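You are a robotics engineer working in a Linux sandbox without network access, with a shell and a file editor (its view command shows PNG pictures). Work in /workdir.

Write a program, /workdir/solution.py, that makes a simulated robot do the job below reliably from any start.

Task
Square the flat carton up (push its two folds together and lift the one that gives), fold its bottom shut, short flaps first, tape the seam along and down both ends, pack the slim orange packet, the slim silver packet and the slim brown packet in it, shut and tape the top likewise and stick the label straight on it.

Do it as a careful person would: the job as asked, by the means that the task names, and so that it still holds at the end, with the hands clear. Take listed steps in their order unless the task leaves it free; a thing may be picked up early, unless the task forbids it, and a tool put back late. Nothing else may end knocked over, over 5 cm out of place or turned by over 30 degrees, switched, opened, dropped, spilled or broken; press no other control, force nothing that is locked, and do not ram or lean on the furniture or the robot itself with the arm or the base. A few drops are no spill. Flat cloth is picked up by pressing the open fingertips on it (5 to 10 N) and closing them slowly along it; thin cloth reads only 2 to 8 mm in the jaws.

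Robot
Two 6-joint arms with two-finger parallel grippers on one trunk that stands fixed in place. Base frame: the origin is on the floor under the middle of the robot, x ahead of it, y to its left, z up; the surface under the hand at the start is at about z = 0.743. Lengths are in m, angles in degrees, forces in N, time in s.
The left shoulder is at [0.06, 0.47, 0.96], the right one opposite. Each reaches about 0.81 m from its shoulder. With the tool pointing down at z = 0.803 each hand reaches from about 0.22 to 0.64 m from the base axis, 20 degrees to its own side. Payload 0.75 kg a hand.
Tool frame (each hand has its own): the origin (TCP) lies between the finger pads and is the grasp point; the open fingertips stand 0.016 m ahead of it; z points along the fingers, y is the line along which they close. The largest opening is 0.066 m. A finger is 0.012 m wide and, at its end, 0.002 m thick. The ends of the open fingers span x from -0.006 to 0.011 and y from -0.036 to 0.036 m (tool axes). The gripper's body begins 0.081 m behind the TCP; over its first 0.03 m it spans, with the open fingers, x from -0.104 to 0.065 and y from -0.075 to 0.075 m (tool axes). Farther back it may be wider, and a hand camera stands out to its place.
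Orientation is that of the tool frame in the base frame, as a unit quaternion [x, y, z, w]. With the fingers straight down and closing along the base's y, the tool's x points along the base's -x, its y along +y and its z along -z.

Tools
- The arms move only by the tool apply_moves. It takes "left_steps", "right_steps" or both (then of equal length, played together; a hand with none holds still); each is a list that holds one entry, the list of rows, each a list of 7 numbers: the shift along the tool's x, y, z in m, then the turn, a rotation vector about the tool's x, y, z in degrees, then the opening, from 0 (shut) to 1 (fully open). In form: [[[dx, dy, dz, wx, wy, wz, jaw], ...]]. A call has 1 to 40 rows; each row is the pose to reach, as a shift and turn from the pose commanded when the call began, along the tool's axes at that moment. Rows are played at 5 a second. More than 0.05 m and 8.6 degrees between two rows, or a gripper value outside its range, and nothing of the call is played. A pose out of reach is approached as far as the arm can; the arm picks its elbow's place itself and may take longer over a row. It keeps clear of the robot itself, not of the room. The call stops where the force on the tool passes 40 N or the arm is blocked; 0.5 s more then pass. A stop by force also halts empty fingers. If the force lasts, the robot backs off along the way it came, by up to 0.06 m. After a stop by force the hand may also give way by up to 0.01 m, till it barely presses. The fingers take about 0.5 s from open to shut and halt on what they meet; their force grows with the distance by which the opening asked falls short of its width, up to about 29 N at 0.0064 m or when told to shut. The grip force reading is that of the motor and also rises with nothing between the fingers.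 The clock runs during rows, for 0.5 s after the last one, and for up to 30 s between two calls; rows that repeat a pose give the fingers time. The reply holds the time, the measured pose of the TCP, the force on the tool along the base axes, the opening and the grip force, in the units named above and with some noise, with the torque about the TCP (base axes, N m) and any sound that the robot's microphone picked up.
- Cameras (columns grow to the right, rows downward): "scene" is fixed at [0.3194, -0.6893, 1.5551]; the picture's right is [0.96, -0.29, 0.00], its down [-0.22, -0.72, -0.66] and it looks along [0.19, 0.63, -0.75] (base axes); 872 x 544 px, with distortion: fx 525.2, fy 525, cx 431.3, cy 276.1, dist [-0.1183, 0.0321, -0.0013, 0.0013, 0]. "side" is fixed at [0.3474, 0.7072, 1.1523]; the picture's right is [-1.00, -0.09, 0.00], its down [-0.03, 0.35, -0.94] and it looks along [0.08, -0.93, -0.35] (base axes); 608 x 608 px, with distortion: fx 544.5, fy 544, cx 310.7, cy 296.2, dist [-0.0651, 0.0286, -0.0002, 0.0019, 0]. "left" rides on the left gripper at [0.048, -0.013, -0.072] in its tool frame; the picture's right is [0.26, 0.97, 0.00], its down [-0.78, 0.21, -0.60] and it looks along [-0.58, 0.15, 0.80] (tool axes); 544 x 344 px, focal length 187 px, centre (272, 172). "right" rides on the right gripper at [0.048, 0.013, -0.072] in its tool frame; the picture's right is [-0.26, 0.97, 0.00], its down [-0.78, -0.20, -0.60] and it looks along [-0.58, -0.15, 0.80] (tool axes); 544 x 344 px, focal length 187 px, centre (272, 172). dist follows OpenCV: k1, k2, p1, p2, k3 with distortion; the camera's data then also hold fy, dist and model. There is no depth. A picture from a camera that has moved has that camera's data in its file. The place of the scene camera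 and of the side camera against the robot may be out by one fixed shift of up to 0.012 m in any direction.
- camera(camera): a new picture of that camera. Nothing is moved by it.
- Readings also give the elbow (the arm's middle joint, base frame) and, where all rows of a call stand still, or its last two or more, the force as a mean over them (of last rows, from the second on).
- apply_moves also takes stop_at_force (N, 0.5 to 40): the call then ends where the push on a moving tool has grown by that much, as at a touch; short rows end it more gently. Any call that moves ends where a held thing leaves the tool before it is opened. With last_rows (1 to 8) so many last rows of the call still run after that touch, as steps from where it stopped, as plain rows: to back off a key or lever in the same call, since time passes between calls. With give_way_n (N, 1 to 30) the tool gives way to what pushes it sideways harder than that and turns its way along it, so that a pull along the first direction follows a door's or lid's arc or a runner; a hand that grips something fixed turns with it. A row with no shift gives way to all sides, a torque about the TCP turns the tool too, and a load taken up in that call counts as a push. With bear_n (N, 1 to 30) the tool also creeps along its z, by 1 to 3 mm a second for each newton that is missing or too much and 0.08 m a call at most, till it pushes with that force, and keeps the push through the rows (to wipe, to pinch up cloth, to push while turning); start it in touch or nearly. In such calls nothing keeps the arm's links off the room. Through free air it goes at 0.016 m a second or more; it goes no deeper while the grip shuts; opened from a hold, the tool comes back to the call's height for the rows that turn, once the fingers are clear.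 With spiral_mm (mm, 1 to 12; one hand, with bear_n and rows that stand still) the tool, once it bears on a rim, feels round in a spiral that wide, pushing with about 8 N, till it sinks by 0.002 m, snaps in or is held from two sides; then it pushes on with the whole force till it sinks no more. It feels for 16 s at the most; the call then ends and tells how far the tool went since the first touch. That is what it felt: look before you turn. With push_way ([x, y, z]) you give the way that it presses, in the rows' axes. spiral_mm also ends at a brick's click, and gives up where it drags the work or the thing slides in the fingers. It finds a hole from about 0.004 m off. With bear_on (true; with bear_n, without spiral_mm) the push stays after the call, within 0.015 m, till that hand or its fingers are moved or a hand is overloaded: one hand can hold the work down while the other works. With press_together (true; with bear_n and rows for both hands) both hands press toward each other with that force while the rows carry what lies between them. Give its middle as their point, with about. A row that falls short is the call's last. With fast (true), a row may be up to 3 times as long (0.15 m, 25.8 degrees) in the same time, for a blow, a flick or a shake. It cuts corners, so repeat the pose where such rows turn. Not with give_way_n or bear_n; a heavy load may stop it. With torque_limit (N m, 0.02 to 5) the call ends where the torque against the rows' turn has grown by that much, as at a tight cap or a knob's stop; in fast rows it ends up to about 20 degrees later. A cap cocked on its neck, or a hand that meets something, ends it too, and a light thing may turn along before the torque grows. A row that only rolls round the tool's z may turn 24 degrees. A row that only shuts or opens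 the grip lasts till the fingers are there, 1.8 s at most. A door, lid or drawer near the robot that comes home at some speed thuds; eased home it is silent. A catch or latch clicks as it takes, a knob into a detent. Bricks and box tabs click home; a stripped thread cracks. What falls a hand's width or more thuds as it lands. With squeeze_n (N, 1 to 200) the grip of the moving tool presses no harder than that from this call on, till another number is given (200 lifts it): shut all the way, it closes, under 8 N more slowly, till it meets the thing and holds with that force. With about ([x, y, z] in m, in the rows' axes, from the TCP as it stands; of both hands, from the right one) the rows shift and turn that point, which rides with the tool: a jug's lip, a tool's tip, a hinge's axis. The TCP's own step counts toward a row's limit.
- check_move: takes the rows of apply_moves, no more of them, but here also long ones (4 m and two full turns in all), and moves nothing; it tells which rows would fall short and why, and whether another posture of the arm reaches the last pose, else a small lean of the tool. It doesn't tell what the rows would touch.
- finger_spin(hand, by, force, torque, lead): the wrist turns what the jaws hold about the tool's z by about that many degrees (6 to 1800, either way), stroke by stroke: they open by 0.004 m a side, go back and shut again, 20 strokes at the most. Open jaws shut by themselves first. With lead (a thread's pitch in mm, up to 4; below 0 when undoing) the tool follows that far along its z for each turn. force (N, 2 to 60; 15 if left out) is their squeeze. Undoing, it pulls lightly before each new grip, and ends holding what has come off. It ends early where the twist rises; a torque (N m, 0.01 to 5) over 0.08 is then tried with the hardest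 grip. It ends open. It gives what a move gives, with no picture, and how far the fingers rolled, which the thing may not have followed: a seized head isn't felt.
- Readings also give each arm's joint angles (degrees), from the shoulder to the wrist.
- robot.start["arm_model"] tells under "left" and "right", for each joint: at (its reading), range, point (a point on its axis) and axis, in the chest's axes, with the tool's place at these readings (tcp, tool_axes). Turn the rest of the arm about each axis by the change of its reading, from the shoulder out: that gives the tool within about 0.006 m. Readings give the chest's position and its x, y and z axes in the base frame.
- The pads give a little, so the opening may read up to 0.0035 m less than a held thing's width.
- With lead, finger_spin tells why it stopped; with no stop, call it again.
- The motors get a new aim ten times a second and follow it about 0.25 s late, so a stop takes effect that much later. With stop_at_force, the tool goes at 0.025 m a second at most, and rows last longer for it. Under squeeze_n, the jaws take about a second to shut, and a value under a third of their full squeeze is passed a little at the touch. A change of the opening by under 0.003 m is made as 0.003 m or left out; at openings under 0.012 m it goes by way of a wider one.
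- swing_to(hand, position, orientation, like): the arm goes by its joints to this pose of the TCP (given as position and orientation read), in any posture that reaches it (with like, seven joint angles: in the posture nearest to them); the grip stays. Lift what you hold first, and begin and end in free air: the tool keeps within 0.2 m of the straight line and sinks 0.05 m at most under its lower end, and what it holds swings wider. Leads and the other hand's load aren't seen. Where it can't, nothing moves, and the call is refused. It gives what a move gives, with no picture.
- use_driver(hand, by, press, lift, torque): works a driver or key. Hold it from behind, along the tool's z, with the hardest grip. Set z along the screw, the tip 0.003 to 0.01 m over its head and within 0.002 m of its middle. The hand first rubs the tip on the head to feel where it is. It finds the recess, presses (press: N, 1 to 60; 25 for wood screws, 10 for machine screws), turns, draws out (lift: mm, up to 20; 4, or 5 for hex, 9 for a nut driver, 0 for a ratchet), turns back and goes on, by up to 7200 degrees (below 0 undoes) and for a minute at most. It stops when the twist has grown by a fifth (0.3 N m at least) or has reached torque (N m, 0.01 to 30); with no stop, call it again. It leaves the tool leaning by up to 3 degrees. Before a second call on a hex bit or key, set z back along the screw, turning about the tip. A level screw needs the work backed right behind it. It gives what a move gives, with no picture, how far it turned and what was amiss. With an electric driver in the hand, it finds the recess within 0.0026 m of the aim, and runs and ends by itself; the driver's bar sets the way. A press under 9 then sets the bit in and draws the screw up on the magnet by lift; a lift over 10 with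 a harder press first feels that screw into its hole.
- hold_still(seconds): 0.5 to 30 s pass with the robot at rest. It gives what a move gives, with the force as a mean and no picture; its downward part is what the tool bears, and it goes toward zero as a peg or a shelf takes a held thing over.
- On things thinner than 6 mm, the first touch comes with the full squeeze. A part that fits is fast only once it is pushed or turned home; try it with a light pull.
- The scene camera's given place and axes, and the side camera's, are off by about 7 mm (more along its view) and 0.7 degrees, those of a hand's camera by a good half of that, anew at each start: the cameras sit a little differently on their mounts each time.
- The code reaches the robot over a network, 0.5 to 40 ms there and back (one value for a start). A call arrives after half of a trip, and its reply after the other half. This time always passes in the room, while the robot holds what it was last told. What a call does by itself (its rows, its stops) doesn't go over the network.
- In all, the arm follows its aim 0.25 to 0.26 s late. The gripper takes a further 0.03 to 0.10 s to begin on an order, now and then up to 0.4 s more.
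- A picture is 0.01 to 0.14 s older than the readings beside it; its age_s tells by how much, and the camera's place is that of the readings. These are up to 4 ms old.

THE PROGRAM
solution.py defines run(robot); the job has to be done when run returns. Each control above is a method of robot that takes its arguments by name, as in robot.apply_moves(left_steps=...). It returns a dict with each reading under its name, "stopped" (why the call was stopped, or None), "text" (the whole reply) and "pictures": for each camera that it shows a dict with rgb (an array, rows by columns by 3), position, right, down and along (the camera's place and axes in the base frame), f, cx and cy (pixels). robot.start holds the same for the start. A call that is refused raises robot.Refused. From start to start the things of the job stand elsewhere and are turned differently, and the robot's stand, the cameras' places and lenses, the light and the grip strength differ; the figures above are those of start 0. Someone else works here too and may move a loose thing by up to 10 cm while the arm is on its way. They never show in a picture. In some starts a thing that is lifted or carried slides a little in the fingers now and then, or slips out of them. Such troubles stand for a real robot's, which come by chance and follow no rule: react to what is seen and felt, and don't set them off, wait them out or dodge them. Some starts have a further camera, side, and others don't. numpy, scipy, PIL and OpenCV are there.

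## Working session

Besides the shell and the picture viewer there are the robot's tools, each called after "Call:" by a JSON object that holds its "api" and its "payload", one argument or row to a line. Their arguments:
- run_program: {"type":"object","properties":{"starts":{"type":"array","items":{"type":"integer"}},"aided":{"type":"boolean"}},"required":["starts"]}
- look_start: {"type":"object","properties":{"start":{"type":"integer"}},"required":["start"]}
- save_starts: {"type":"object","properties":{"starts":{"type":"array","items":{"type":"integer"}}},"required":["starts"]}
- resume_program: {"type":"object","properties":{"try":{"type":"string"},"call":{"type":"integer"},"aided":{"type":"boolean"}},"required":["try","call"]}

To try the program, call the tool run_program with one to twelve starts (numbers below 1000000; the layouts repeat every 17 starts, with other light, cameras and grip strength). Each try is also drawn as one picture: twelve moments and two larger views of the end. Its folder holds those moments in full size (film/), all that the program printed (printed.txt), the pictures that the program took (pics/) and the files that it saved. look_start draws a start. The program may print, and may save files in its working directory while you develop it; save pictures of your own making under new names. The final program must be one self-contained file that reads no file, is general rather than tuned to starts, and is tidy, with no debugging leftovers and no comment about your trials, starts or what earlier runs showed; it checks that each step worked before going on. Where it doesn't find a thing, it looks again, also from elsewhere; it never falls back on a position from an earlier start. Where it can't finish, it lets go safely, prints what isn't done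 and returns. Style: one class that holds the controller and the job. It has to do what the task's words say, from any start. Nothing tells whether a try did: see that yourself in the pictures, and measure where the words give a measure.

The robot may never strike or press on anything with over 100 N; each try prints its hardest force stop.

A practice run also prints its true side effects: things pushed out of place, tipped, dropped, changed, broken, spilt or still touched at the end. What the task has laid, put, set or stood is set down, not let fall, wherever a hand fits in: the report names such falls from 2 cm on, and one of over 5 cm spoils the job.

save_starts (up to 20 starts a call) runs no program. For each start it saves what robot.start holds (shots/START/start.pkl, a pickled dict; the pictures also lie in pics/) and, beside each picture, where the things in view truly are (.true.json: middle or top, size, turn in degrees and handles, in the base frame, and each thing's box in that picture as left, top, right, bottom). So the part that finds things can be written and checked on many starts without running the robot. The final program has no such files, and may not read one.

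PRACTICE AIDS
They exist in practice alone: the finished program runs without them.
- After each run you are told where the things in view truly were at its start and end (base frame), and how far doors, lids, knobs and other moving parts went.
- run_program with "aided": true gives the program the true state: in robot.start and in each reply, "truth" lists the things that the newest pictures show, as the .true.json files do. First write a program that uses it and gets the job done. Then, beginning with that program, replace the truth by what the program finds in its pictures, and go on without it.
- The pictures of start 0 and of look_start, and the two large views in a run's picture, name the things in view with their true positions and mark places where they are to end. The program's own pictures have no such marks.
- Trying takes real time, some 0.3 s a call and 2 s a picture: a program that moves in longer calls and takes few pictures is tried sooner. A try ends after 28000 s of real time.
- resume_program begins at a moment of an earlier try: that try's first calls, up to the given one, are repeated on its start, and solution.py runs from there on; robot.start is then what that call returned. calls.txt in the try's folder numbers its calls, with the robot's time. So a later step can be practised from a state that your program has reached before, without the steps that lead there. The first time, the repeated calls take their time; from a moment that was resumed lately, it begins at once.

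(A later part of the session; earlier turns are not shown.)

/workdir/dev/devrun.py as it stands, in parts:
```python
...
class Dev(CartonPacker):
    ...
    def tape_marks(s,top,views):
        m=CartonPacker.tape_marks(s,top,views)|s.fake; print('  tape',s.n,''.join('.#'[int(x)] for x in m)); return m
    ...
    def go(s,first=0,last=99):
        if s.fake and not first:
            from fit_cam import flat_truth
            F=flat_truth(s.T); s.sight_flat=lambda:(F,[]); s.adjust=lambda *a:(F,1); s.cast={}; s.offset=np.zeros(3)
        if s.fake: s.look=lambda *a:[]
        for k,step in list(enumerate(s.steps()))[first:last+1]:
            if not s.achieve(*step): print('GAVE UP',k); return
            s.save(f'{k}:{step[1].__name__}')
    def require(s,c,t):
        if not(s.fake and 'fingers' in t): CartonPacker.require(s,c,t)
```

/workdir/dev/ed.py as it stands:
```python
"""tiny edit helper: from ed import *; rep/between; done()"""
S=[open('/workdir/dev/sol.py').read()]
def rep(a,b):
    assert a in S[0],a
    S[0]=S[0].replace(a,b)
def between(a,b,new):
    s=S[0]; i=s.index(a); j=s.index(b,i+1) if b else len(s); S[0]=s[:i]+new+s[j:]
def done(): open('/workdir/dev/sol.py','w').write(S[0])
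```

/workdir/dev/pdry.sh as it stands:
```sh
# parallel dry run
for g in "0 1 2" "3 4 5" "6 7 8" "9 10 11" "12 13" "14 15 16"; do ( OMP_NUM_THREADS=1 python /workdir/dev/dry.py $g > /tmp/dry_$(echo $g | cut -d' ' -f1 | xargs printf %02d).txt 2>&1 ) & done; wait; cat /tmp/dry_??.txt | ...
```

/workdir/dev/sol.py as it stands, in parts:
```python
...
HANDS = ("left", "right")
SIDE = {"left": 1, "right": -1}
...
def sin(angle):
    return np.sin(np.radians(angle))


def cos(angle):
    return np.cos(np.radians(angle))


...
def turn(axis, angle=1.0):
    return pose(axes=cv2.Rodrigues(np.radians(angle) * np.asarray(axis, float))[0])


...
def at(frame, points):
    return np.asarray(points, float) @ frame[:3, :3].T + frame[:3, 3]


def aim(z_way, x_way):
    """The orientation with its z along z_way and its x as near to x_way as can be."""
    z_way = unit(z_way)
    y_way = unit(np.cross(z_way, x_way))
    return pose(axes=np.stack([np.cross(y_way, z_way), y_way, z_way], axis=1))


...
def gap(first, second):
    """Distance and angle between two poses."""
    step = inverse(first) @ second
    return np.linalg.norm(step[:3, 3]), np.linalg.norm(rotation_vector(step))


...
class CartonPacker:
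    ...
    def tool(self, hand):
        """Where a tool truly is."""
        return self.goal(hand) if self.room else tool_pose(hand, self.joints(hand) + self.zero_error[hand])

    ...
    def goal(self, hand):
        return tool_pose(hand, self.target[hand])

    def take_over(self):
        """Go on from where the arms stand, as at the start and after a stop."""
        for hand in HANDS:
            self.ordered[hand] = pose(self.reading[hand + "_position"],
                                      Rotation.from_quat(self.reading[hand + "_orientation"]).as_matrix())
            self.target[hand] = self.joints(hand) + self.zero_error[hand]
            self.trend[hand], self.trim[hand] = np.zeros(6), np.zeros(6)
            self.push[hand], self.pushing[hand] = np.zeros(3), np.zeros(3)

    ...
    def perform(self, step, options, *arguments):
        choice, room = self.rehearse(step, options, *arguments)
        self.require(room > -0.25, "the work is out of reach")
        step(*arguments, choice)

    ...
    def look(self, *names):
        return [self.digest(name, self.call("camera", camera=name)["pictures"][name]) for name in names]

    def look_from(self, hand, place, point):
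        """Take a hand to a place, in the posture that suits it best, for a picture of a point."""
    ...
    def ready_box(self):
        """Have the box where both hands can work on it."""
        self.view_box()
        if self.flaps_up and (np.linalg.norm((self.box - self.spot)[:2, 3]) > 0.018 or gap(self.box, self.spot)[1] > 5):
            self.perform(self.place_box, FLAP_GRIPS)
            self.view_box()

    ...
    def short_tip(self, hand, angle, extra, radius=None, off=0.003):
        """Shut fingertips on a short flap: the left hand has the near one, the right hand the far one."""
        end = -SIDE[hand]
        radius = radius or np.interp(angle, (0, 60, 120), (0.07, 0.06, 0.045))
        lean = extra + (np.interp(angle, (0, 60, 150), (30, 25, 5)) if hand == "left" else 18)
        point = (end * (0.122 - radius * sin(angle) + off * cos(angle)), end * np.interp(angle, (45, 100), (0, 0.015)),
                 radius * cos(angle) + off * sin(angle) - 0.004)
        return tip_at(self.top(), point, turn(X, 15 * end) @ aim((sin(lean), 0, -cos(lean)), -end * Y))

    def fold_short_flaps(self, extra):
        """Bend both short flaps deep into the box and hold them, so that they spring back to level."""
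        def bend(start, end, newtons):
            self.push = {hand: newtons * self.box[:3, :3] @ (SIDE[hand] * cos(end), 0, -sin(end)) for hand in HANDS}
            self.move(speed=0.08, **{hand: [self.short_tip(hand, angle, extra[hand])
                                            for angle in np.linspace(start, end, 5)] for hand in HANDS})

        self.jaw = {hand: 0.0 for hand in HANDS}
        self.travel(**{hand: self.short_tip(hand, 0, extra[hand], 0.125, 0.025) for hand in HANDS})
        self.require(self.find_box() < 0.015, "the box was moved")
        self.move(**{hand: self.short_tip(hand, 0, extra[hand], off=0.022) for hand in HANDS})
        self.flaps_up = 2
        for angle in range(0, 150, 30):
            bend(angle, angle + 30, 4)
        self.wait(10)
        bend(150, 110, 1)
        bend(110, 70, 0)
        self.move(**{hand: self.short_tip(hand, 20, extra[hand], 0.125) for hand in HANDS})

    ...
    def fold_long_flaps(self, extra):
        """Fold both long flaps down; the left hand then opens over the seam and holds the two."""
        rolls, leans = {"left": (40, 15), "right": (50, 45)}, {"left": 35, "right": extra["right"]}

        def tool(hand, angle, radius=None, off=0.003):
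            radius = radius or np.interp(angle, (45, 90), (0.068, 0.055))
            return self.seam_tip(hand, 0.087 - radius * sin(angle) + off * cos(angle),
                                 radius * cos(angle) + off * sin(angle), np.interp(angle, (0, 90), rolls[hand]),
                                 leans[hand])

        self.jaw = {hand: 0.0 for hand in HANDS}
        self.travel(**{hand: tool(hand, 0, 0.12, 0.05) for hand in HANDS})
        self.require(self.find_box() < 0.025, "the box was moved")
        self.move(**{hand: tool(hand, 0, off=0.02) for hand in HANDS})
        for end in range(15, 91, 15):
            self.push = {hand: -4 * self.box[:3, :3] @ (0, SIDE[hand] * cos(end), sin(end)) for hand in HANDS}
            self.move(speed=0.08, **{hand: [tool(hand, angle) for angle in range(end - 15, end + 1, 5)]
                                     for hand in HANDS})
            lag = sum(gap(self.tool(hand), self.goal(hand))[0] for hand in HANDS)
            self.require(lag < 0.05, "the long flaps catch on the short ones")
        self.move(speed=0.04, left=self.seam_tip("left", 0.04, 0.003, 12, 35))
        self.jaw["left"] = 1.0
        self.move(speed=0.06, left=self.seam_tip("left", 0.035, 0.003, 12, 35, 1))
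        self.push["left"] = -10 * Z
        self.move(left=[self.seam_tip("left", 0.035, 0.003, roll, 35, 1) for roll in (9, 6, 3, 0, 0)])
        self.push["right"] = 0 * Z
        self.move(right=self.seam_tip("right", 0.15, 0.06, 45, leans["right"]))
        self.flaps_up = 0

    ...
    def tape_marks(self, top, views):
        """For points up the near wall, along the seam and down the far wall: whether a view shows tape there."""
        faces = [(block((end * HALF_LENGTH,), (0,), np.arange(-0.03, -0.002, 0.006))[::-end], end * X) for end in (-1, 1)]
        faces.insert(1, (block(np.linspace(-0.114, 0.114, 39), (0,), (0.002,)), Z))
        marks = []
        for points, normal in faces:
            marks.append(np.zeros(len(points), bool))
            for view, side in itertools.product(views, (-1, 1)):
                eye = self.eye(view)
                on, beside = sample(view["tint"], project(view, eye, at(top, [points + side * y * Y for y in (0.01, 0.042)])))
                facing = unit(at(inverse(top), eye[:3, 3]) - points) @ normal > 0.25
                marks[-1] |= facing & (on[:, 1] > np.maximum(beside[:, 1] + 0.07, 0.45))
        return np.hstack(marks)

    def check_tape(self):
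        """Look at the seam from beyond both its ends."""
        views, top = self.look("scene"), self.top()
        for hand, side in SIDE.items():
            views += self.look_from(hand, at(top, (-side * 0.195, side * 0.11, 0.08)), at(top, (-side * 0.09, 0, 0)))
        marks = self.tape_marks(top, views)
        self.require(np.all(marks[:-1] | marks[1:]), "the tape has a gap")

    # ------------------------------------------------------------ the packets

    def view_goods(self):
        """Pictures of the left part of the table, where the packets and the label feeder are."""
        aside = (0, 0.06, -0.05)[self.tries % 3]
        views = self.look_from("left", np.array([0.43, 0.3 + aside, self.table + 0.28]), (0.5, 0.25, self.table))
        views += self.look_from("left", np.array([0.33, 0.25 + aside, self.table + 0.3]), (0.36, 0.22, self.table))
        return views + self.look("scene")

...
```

View /workdir/v/m.png

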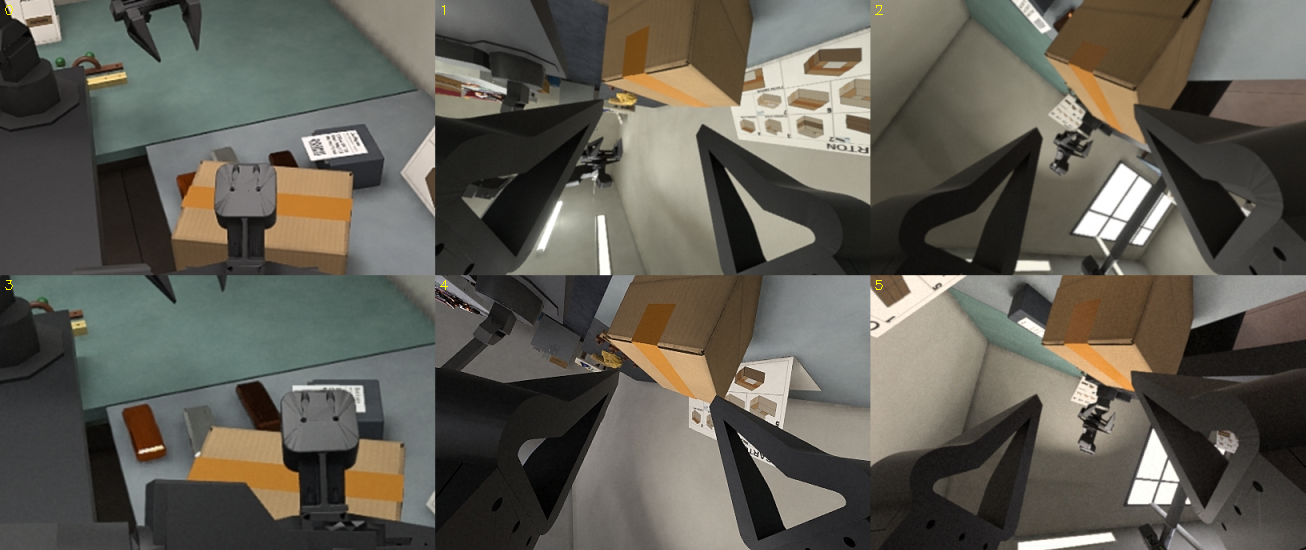

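```bash
cd /workdir/dev; python - <<'E'
from ed import *
between("    def check_tape(self):","    # ------------------------------------------------------------ the packets",'''    def check_tape(self):
        """Look at the seam from its sides and from beyond both its ends."""
        views, top = self.look(*HANDS, "scene"), self.top()
        for hand, side in SIDE.items():
            views += self.look_from(hand, at(top, (-side * 0.195, side * 0.11, 0.08)), at(top, (-side * 0.1, 0, -0.02)))
        marks = self.tape_marks(top, views + self.look("scene"))
        self.require(np.all(marks[:-1] | marks[1:]), "the tape has a gap")

''')
rep("@ normal > 0.25","@ normal > 0.2")
rep('''        point = (end * (0.122 - radius * sin(angle) + off * cos(angle)), end * np.interp(angle, (45, 100), (0, 0.015)),
                 radius * cos(angle) + off * sin(angle) - 0.004)''','''        point = (end * (0.122 - radius * sin(angle) + off * cos(angle)), end * 0.013,
                 radius * cos(angle) + off * sin(angle) - 0.004)''')
rep('''            bend(angle, angle + 30, 4)
''','''            bend(angle, angle + 30, 4)
            self.require(self.lag() < 0.06, "the short flaps catch on the long ones")
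''')
rep('''            lag = sum(gap(self.tool(hand), self.goal(hand))[0] for hand in HANDS)
            self.require(lag < 0.05,''','''            self.require(self.lag() < 0.05,''')
rep('''    def take_over(self):''','''    def lag(self):
        """How far the two hands together are held back from their goals."""
        return sum(gap(self.tool(hand), self.goal(hand))[0] for hand in HANDS)

    def take_over(self):''')
done()
E
cat >> devrun.py <<'E'
def resumed(robot,run):
    """find the checkpoint of that run number whose time matches"""
    import glob
    for f in glob.glob(f'/workdir/runs/{run}_start*/out.txt'):
        for l in open(f):
            m=re.match(r'CK (\d+) (\d+):\S+ t ([\d.]+)',l)
            if m and abs(float(m[3])-robot.start['time_s'])<.06: return Dev(robot,(f.split('/')[-2],int(m[1]))),int(m[2])+1
    raise Exception('no checkpoint at %s'%robot.start['time_s'])
E
cat > exp.py <<'E'
from devrun import *
def run(robot):
    d,k=resumed(robot,'051'); d.ready_box(); d.perform(d.fold_short_flaps,(0,5,10,-5,15)); d.ready_box()
E
```

```text
(no output)
```

Call:
{"api": "resume_program", "payload": {
  "try": "051_start0",
  "call": 127,
  "aided": true
}}

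```text
start 0: the program ran to its end; ended at 267 s after 24 calls; force stops 0; side effects: none; picture: runs/052_start0/film.png
truly, at the start (base frame, m): flat carton middle [0.492, -0.134, 0.744], turned -95.0 degrees; slim orange packet middle [0.389, 0.081, 0.754], turned -105.0 degrees; flat carton inside top [0.447, -0.13, 0.831], turned -95.0 degrees; slim silver packet middle [0.479, 0.113, 0.754], turned -95.0 degrees; slim brown packet middle [0.564, 0.106, 0.754], turned -97.0 degrees; label middle [0.655, 0.112, 0.818], turned -95.0 degrees; flat carton left bottom flap middle [0.405, -0.091, 0.751], turned to 0.0 degrees (shut 90.0, open 0.0); flat carton front bottom flap middle [0.398, -0.125, 0.744], turned to 0.0 degrees (shut 90.0, open 0.0); flat carton back bottom flap middle [0.383, -0.295, 0.754], turned to 0.0 degrees (shut 90.0, open 0.0); flat carton left wall middle [0.495, -0.099, 0.751], turned to 2.0 degrees (shut 90.0, open 0.0); flat carton right bottom flap middle [0.383, -0.33, 0.747], turned to -0.0 degrees (shut 90.0, open 0.0); flat carton back wall middle [0.476, -0.303, 0.754], turned to 178.0 degrees (shut 90.0, open 0.0); flat carton left top flap middle [0.584, -0.107, 0.751], turned to 0.0 degrees (shut 90.0, open 0.0); flat carton right wall middle [0.473, -0.338, 0.747], turned to 2.0 degrees (shut 90.0, open 0.0); flat carton front top flap middle [0.585, -0.142, 0.744], turned to 0.0 degrees (shut 90.0, open 0.0); flat carton back top flap middle [0.57, -0.312, 0.754], turned to 0.0 degrees (shut 90.0, open 0.0)
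truly, at the end (base frame, m): flat carton middle [0.455, -0.01, 0.879], turned 156.0 degrees; slim orange packet middle [0.396, 0.095, 0.754], turned -107.0 degrees; flat carton inside top [0.419, -0.089, 0.924], turned 156.0 degrees; slim silver packet middle [0.479, 0.113, 0.754], turned -95.0 degrees; slim brown packet middle [0.564, 0.106, 0.754], turned -97.0 degrees; label middle [0.655, 0.112, 0.818], turned -95.0 degrees; flat carton back bottom flap middle [0.378, -0.167, 0.973], turned to -1.3 degrees (shut 90.0, open 0.0); flat carton front bottom flap middle [0.455, -0.009, 0.973], turned to -1.0 degrees (shut 90.0, open 0.0); flat carton back wall middle [0.378, -0.166, 0.879], turned to 92.3 degrees (shut 90.0, open 0.0); flat carton right bottom flap middle [0.344, -0.057, 0.926], turned to 89.5 degrees (shut 90.0, open 0.0); flat carton right wall middle [0.305, -0.039, 0.879], turned to 87.7 degrees (shut 90.0, open 0.0); flat carton left bottom flap middle [0.489, -0.119, 0.924], turned to 92.5 degrees (shut 90.0, open 0.0); flat carton left wall middle [0.528, -0.138, 0.879], turned to 87.7 degrees (shut 90.0, open 0.0); flat carton back top flap middle [0.378, -0.165, 0.785], turned to 0.9 degrees (shut 90.0, open 0.0); flat carton front top flap middle [0.454, -0.011, 0.785], turned to 1.6 degrees (shut 90.0, open 0.0); flat carton right top flap middle [0.305, -0.038, 0.789], turned to -0.0 degrees (shut 90.0, open 0.0)
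truly, parts that move: flat carton left bottom flap turns from 90 (shut) to 0 (open) degrees: 0 at the start, 0 to 150.8 on the way, 92.5 at the end; flat carton front bottom flap turns from 90 (shut) to 0 (open) degrees: 0 at the start, -5.9 to 1.3 on the way, -1 at the end; flat carton back bottom flap turns from 90 (shut) to 0 (open) degrees: 0 at the start, -7.8 to 0.1 on the way, -1.3 at the end; flat carton left wall turns from 90 (shut) to 0 (open) degrees: 2 at the start, 2 to 135 on the way, 87.7 at the end; flat carton right bottom flap turns from 90 (shut) to 0 (open) degrees: -0 at the start, -0 to 143.5 on the way, 89.5 at the end; flat carton back wall turns from 90 (shut) to 0 (open) degrees: 178 at the start, 45 to 178 on the way, 92.3 at the end; flat carton left top flap turns from 90 (shut) to 0 (open) degrees: 0 at the start, 0 to 0 on the way, 0 at the end; flat carton right wall turns from 90 (shut) to 0 (open) degrees: 2 at the start, 2 to 135 on the way, 87.7 at the end
```

Call:
{"api": "resume_program", "payload": {
  "try": "051_start10",
  "call": 152,
  "aided": true
}}

```text
start 10: the program ran to its end; ended at 293 s after 24 calls; force stops 0; side effects: none; picture: runs/053_start10/film.png
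truly, at the start (base frame, m): flat carton middle [0.413, 0.0, 0.746], turned -82.0 degrees; slim orange packet middle [0.299, 0.311, 0.756], turned 91.0 degrees; flat carton inside top [0.369, -0.006, 0.833], turned -82.0 degrees; slim silver packet middle [0.405, 0.243, 0.756], turned -92.0 degrees; slim brown packet middle [0.491, 0.248, 0.756], turned -85.0 degrees; label middle [0.588, 0.278, 0.82], turned -69.0 degrees; flat carton left bottom flap middle [0.319, 0.022, 0.753], turned to 0.0 degrees (shut 90.0, open 0.0); flat carton front bottom flap middle [0.32, -0.013, 0.746], turned to 0.0 degrees (shut 90.0, open 0.0); flat carton left wall middle [0.408, 0.035, 0.753], turned to 2.0 degrees (shut 90.0, open 0.0); flat carton back bottom flap middle [0.344, -0.181, 0.756], turned to 0.0 degrees (shut 90.0, open 0.0); flat carton back wall middle [0.437, -0.168, 0.756], turned to 178.0 degrees (shut 90.0, open 0.0); flat carton left top flap middle [0.497, 0.047, 0.753], turned to 0.0 degrees (shut 90.0, open 0.0); flat carton front top flap middle [0.506, 0.013, 0.746], turned to 0.0 degrees (shut 90.0, open 0.0); flat carton right bottom flap middle [0.352, -0.215, 0.749], turned to -0.0 degrees (shut 90.0, open 0.0); flat carton right wall middle [0.441, -0.203, 0.749], turned to 2.0 degrees (shut 90.0, open 0.0); flat carton back top flap middle [0.529, -0.155, 0.756], turned to 0.0 degrees (shut 90.0, open 0.0)
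truly, at the end (base frame, m): flat carton middle [0.455, -0.006, 0.881], turned 154.0 degrees; slim orange packet middle [0.299, 0.311, 0.756], turned 91.0 degrees; flat carton inside top [0.417, -0.083, 0.926], turned 154.0 degrees; slim silver packet middle [0.405, 0.243, 0.756], turned -92.0 degrees; slim brown packet middle [0.491, 0.248, 0.756], turned -85.0 degrees; label middle [0.588, 0.278, 0.82], turned -69.0 degrees; flat carton back bottom flap middle [0.372, -0.159, 0.975], turned to -1.5 degrees (shut 90.0, open 0.0); flat carton front bottom flap middle [0.456, -0.005, 0.975], turned to -1.5 degrees (shut 90.0, open 0.0); flat carton back wall middle [0.373, -0.158, 0.881], turned to 92.3 degrees (shut 90.0, open 0.0); flat carton right bottom flap middle [0.343, -0.049, 0.928], turned to 89.2 degrees (shut 90.0, open 0.0); flat carton right wall middle [0.305, -0.028, 0.881], turned to 87.7 degrees (shut 90.0, open 0.0); flat carton left bottom flap middle [0.485, -0.115, 0.932], turned to 84.6 degrees (shut 90.0, open 0.0); flat carton left wall middle [0.523, -0.136, 0.881], turned to 87.7 degrees (shut 90.0, open 0.0); flat carton back top flap middle [0.373, -0.158, 0.787], turned to 0.9 degrees (shut 90.0, open 0.0); red tape gun middle [0.498, -0.405, 0.774], turned 2.0 degrees; flat carton front top flap middle [0.455, -0.006, 0.787], turned to 1.0 degrees (shut 90.0, open 0.0)
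truly, parts that move: flat carton left bottom flap turns from 90 (shut) to 0 (open) degrees: 0 at the start, 0 to 139.6 on the way, 84.6 at the end; flat carton front bottom flap turns from 90 (shut) to 0 (open) degrees: 0 at the start, -2.6 to 1.3 on the way, -1.5 at the end; flat carton left wall turns from 90 (shut) to 0 (open) degrees: 2 at the start, 2 to 135 on the way, 87.7 at the end; flat carton back bottom flap turns from 90 (shut) to 0 (open) degrees: 0 at the start, -3.6 to 0.1 on the way, -1.5 at the end; flat carton back wall turns from 90 (shut) to 0 (open) degrees: 178 at the start, 45 to 178 on the way, 92.3 at the end; flat carton left top flap turns from 90 (shut) to 0 (open) degrees: 0 at the start, 0 to 0 on the way, 0 at the end; flat carton front top flap turns from 90 (shut) to 0 (open) degrees: 0 at the start, 0 to 4.5 on the way, 1 at the end; flat carton right bottom flap turns from 90 (shut) to 0 (open) degrees: -0 at the start, -0 to 147 on the way, 89.2 at the end
```

```bash
cd /workdir/dev; for d in $(ls ../runs | tail -2); do cat ../runs/$d/out.txt;  grep -E "bend|fold_short" ../runs/$d/log.txt | grep -v -E " (left|right|scene)$" | head -11 | cut -c1-200; done
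```

```text
  box 132 moved 7 err -5,6 -4.0 score 0.71 at 0.432,-0.083 -28
  > fold_short_flaps [0, 5] room 1.0 1.0
  box 136 moved 4 err -6,2 -3.5 score 0.47 at 0.431,-0.086 -28
  box 151 moved 7 err -4,3 -2.5 score 0.40 at 0.424,-0.084 -27
133 fold_short_flaps:939 travel | l e -1,-2,-0 F -2,4,-2 w0 | r e -2,-2,2 F -4,-3,-1 w0 | c 0.464,-0.012,0.879 y156 t90 w86 b0,-0,1,0 t0,-0,2,-0
137 fold_short_flaps:941 move | l e 1,-1,0 F 0,-2,2 w0 | r e 1,-1,-2 F 6,4,1 w0 | c 0.464,-0.012,0.879 y156 t90 w86 b0,-0,1,0 t0,-0,2,-0
138 bend:935 move | l e -8,-3,-0 F -7,6,2 w0 | r e 2,-1,-0 F 7,2,4 w0 | c 0.464,-0.017,0.879 y156 t90 w80 b30,29,-4,-3 t0,-0,0,-0
139 bend:935 move | l e -5,-4,6 F -5,5,7 w0 | r e 5,-3,7 F 4,2,7 w0 | c 0.464,-0.017,0.879 y156 t90 w82 b48,54,-6,-8 t0,-0,0,3
140 bend:935 move | l e 1,0,-1 F -1,3,2 w0 | r e 5,-5,-0 F 2,1,6 w0 | c 0.453,-0.011,0.879 y155 t90 w88 b90,90,-2,-1 t0,-0,0,2
141 bend:935 move | l e 1,1,-2 F 1,2,2 w0 | r e 0,-1,-1 F -1,1,6 w0 | c 0.453,-0.010,0.879 y155 t90 w88 b127,119,-2,-1 t0,-0,0,2
142 bend:935 move | l e 1,0,-1 F 1,3,2 w0 | r e -2,4,5 F -9,-2,7 w0 | c 0.455,-0.008,0.879 y156 t90 w87 b150,143,-1,-1 t0,-0,0,-0
143 fold_short_flaps:946 wait | c 0.455,-0.008,0.879 y156 t90 w87 b151,144,-1,-1 t0,-0,0,-0
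144 bend:935 move | l e 0,1,-2 F 3,-5,0 w0 | r e 1,-1,-1 F -0,1,-2 w0 | c 0.455,-0.010,0.879 y156 t90 w88 b114,111,-1,-1 t0,-0,2,-0
145 bend:935 move | l e 1,-0,-1 F 3,-5,0 w0 | r e -0,-1,-0 F 1,0,-2 w0 | c 0.455,-0.010,0.879 y156 t90 w88 b92,90,-1,-1 t0,-0,2,-0
146 fold_short_flaps:949 move | l e -0,1,-1 F 0,-1,-1 w0 | r e -2,0,-1 F -3,-3,-2 w0 | c 0.455,-0.010,0.879 y156 t90 w88 b92,90,-1,-1 t0,-0,2,-0
  box 157 moved 8 err -7,5 -0.4 score 0.77 at 0.418,-0.076 -25
  > fold_short_flaps [0, 5] room 1.0 1.0
  box 161 moved 5 err -4,2 -0.4 score 0.47 at 0.421,-0.079 -25
  box 176 moved 6 err -4,4 -0.1 score 0.46 at 0.417,-0.075 -26
158 fold_short_flaps:939 travel | l e -1,1,-0 F -1,3,-1 w0 | r e -1,-0,1 F -6,-4,-4 w0 | c 0.458,-0.007,0.881 y155 t90 w87 b0,-0,1,0 t0,-0,1,0
162 fold_short_flaps:941 move | l e -2,-1,-0 F 0,-0,2 w0 | r e -0,2,1 F 5,4,2 w0 | c 0.458,-0.007,0.881 y155 t90 w87 b0,-0,1,0 t0,-0,1,0
163 bend:935 move | l e -5,-1,-2 F -7,7,0 w0 | r e 0,0,-1 F 7,3,3 w0 | c 0.455,-0.010,0.881 y155 t90 w85 b33,30,-1,-0 t0,-0,0,0
164 bend:935 move | l e -5,-3,3 F -4,4,6 w0 | r e 4,-3,6 F 6,2,6 w0 | c 0.455,-0.010,0.881 y155 t90 w85 b52,57,-3,-4 t0,-0,0,3
165 bend:935 move | l e 0,-0,-2 F 0,3,3 w0 | r e 3,-2,-1 F 2,1,6 w0 | c 0.452,-0.006,0.881 y154 t90 w88 b93,93,-1,-2 t0,-0,1,3
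166 bend:935 move | l e 3,1,-2 F 1,2,2 w0 | r e -2,1,-1 F -2,2,5 w0 | c 0.452,-0.005,0.881 y154 t90 w88 b125,119,-1,-2 t0,-0,2,3
167 bend:935 move | l e 0,-0,-0 F 1,4,2 w0 | r e -6,10,8 F -10,-2,8 w0 | c 0.455,-0.003,0.881 y155 t90 w86 b139,146,-1,-2 t0,-0,4,3
168 fold_short_flaps:946 wait | c 0.456,-0.002,0.881 y155 t90 w86 b140,147,-1,-2 t0,-0,4,3
169 bend:935 move | l e -0,1,-3 F 3,-6,0 w0 | r e 1,1,1 F 1,2,-0 w0 | c 0.455,-0.005,0.881 y154 t90 w88 b113,113,-2,-2 t0,-0,1,3
170 bend:935 move | l e 1,-0,-0 F 2,-6,0 w0 | r e -1,-1,-2 F -0,1,-3 w0 | c 0.455,-0.006,0.881 y154 t90 w88 b85,89,-2,-2 t0,-0,1,3
171 fold_short_flaps:949 move | l e 3,1,-1 F 1,-2,-1 w0 | r e -1,-0,-1 F -5,-4,-2 w0 | c 0.455,-0.006,0.881 y154 t90 w88 b85,89,-2,-2 t0,-0,1,3
```

```bash
cd /workdir/dev; python - <<'E'
from ed import *
rep('''end * 0.013,
''','''end * np.interp(angle, (10, 70), (0.023, 0.013)),
''')
rep("turn(X, 15 * end) @ aim((sin(lean)","turn(X, (17 + 2 * end) * end) @ aim((sin(lean)")
done()
E
cat > exp.py <<'E'
from devrun import *
def run(robot): Dev(robot).go()
E
sh pdry.sh | cut -c1-250
```

```text
0 | ok | 820 | pack brown 0 [(0, 20), (0, 20)] l@1112 far room -99.0 1.0 | stick_label [20, 20] l@1193 q6 room 0.3 1.0
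1 | ok | 798 | pack brown 0 [(0, 24), (0, 20)] l@1119 obst room -0.5 1.0 | label_box:1275/stick_label:1195 left jump
2 | ok | 797 | stick_label [25, 20] l@1198 q4 room 0.3 1.0 | label_box:1275/stick_label:1195 left jump
seal r finger-handle 1249 - 0:-10 1:-9 2:-9
set_down r finger-handle 540 - 0:-4 1:-4 2:-4
3 | ok | 779 | pack brown 0 [(0, 24), (0, 20)] l@1119 obst room -1.3 1.0
4 | ok | 820 | pack brown 0 [(180, 28), (0, 20)] l@1123 obst room -0.3 1.0
5 | ok | 793; 
seal r finger-handle 1249 - 3:-8 4:-7 5:-9
set_down r finger-handle 540 - 3:-4 4:-4 5:-4
6 | ok | 790 | turn_over [(40, 0), (20, 0)] l@874 obst room 0.4 1.0 | pack brown 0 [(0, 20), (0, 20)] l@1119 obst room -1.5 1.0
7 | ok | 808 | pack brown 0 [(0, 28), (0, 20)] l@1119 obst room -0.3 1.0
8 | ok | 811 | pack brown 0 [(0, 28), (0, 20)] l@1119 obst room 0.1 1.0 | label_box:1275/stick_label:1195 left jump
seal r finger-handle 1249 - 6:-8 7:-6 8:-9
set_down r finger-handle 540 - 6:-4 7:-4 8:-4
right_box l dummy-label 1256 - 6:3
open_carton l finger-packet 1223 - 7:1
open_up l finger-packet 774 - 7:1
square_carton l finger-packet 1229 - 7:1
9 | ok | 802 | pack brown 0 [(0, 24), (0, 20)] l@1119 obst room -0.5 1.0
10 | ok | 768 | pack brown 0 [(180, 24), (0, 20)] l@1119 obst room -0.5 1.0
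11 | ok | 801 | pack brown 0 [(0, 20), (0, 20)] l@1119 obst room -0.4 1.0 | label_box:1275/stick_label:1195 left jump
seal r finger-handle 1249 - 9:-9 10:-4 11:-9
set_down r finger-handle 540 - 9:-4 10:-4 11:-4
12 | ok | 811 | pack brown 0 [(0, 20), (0, 20)] l@1119 obst room -0.9 1.0
13 | ok | 791 | stick_label [20, 20] l@1205 obst room 0.4 1.0
seal r finger-handle 1249 - 12:-6 13:-8
set_down r finger-handle 540 - 12:-4 13:-4
open_carton r finger-gun 1223 - 13:-11
open_up r finger-gun 774 - 13:-7
right_box l dummy-label 1256 - 13:3
14 | the work is out of reach['achieve:1299', 'square_carton:1229', 'perform:419'] | 139 | square_up [5, 10] r@804 far room 0.6 -99.0
15 | ok | 786 | label_box:1275/stick_label:1195 left jump
16 | ok | 798 | stick_label [20, 20] l@1205 obst room 0.3 1.0
seal r finger-handle 1249 - 15:-8 16:-9
set_down r finger-handle 540 - 15:-4 16:-4
label_box l rail-plate 1275 - 16:4
```

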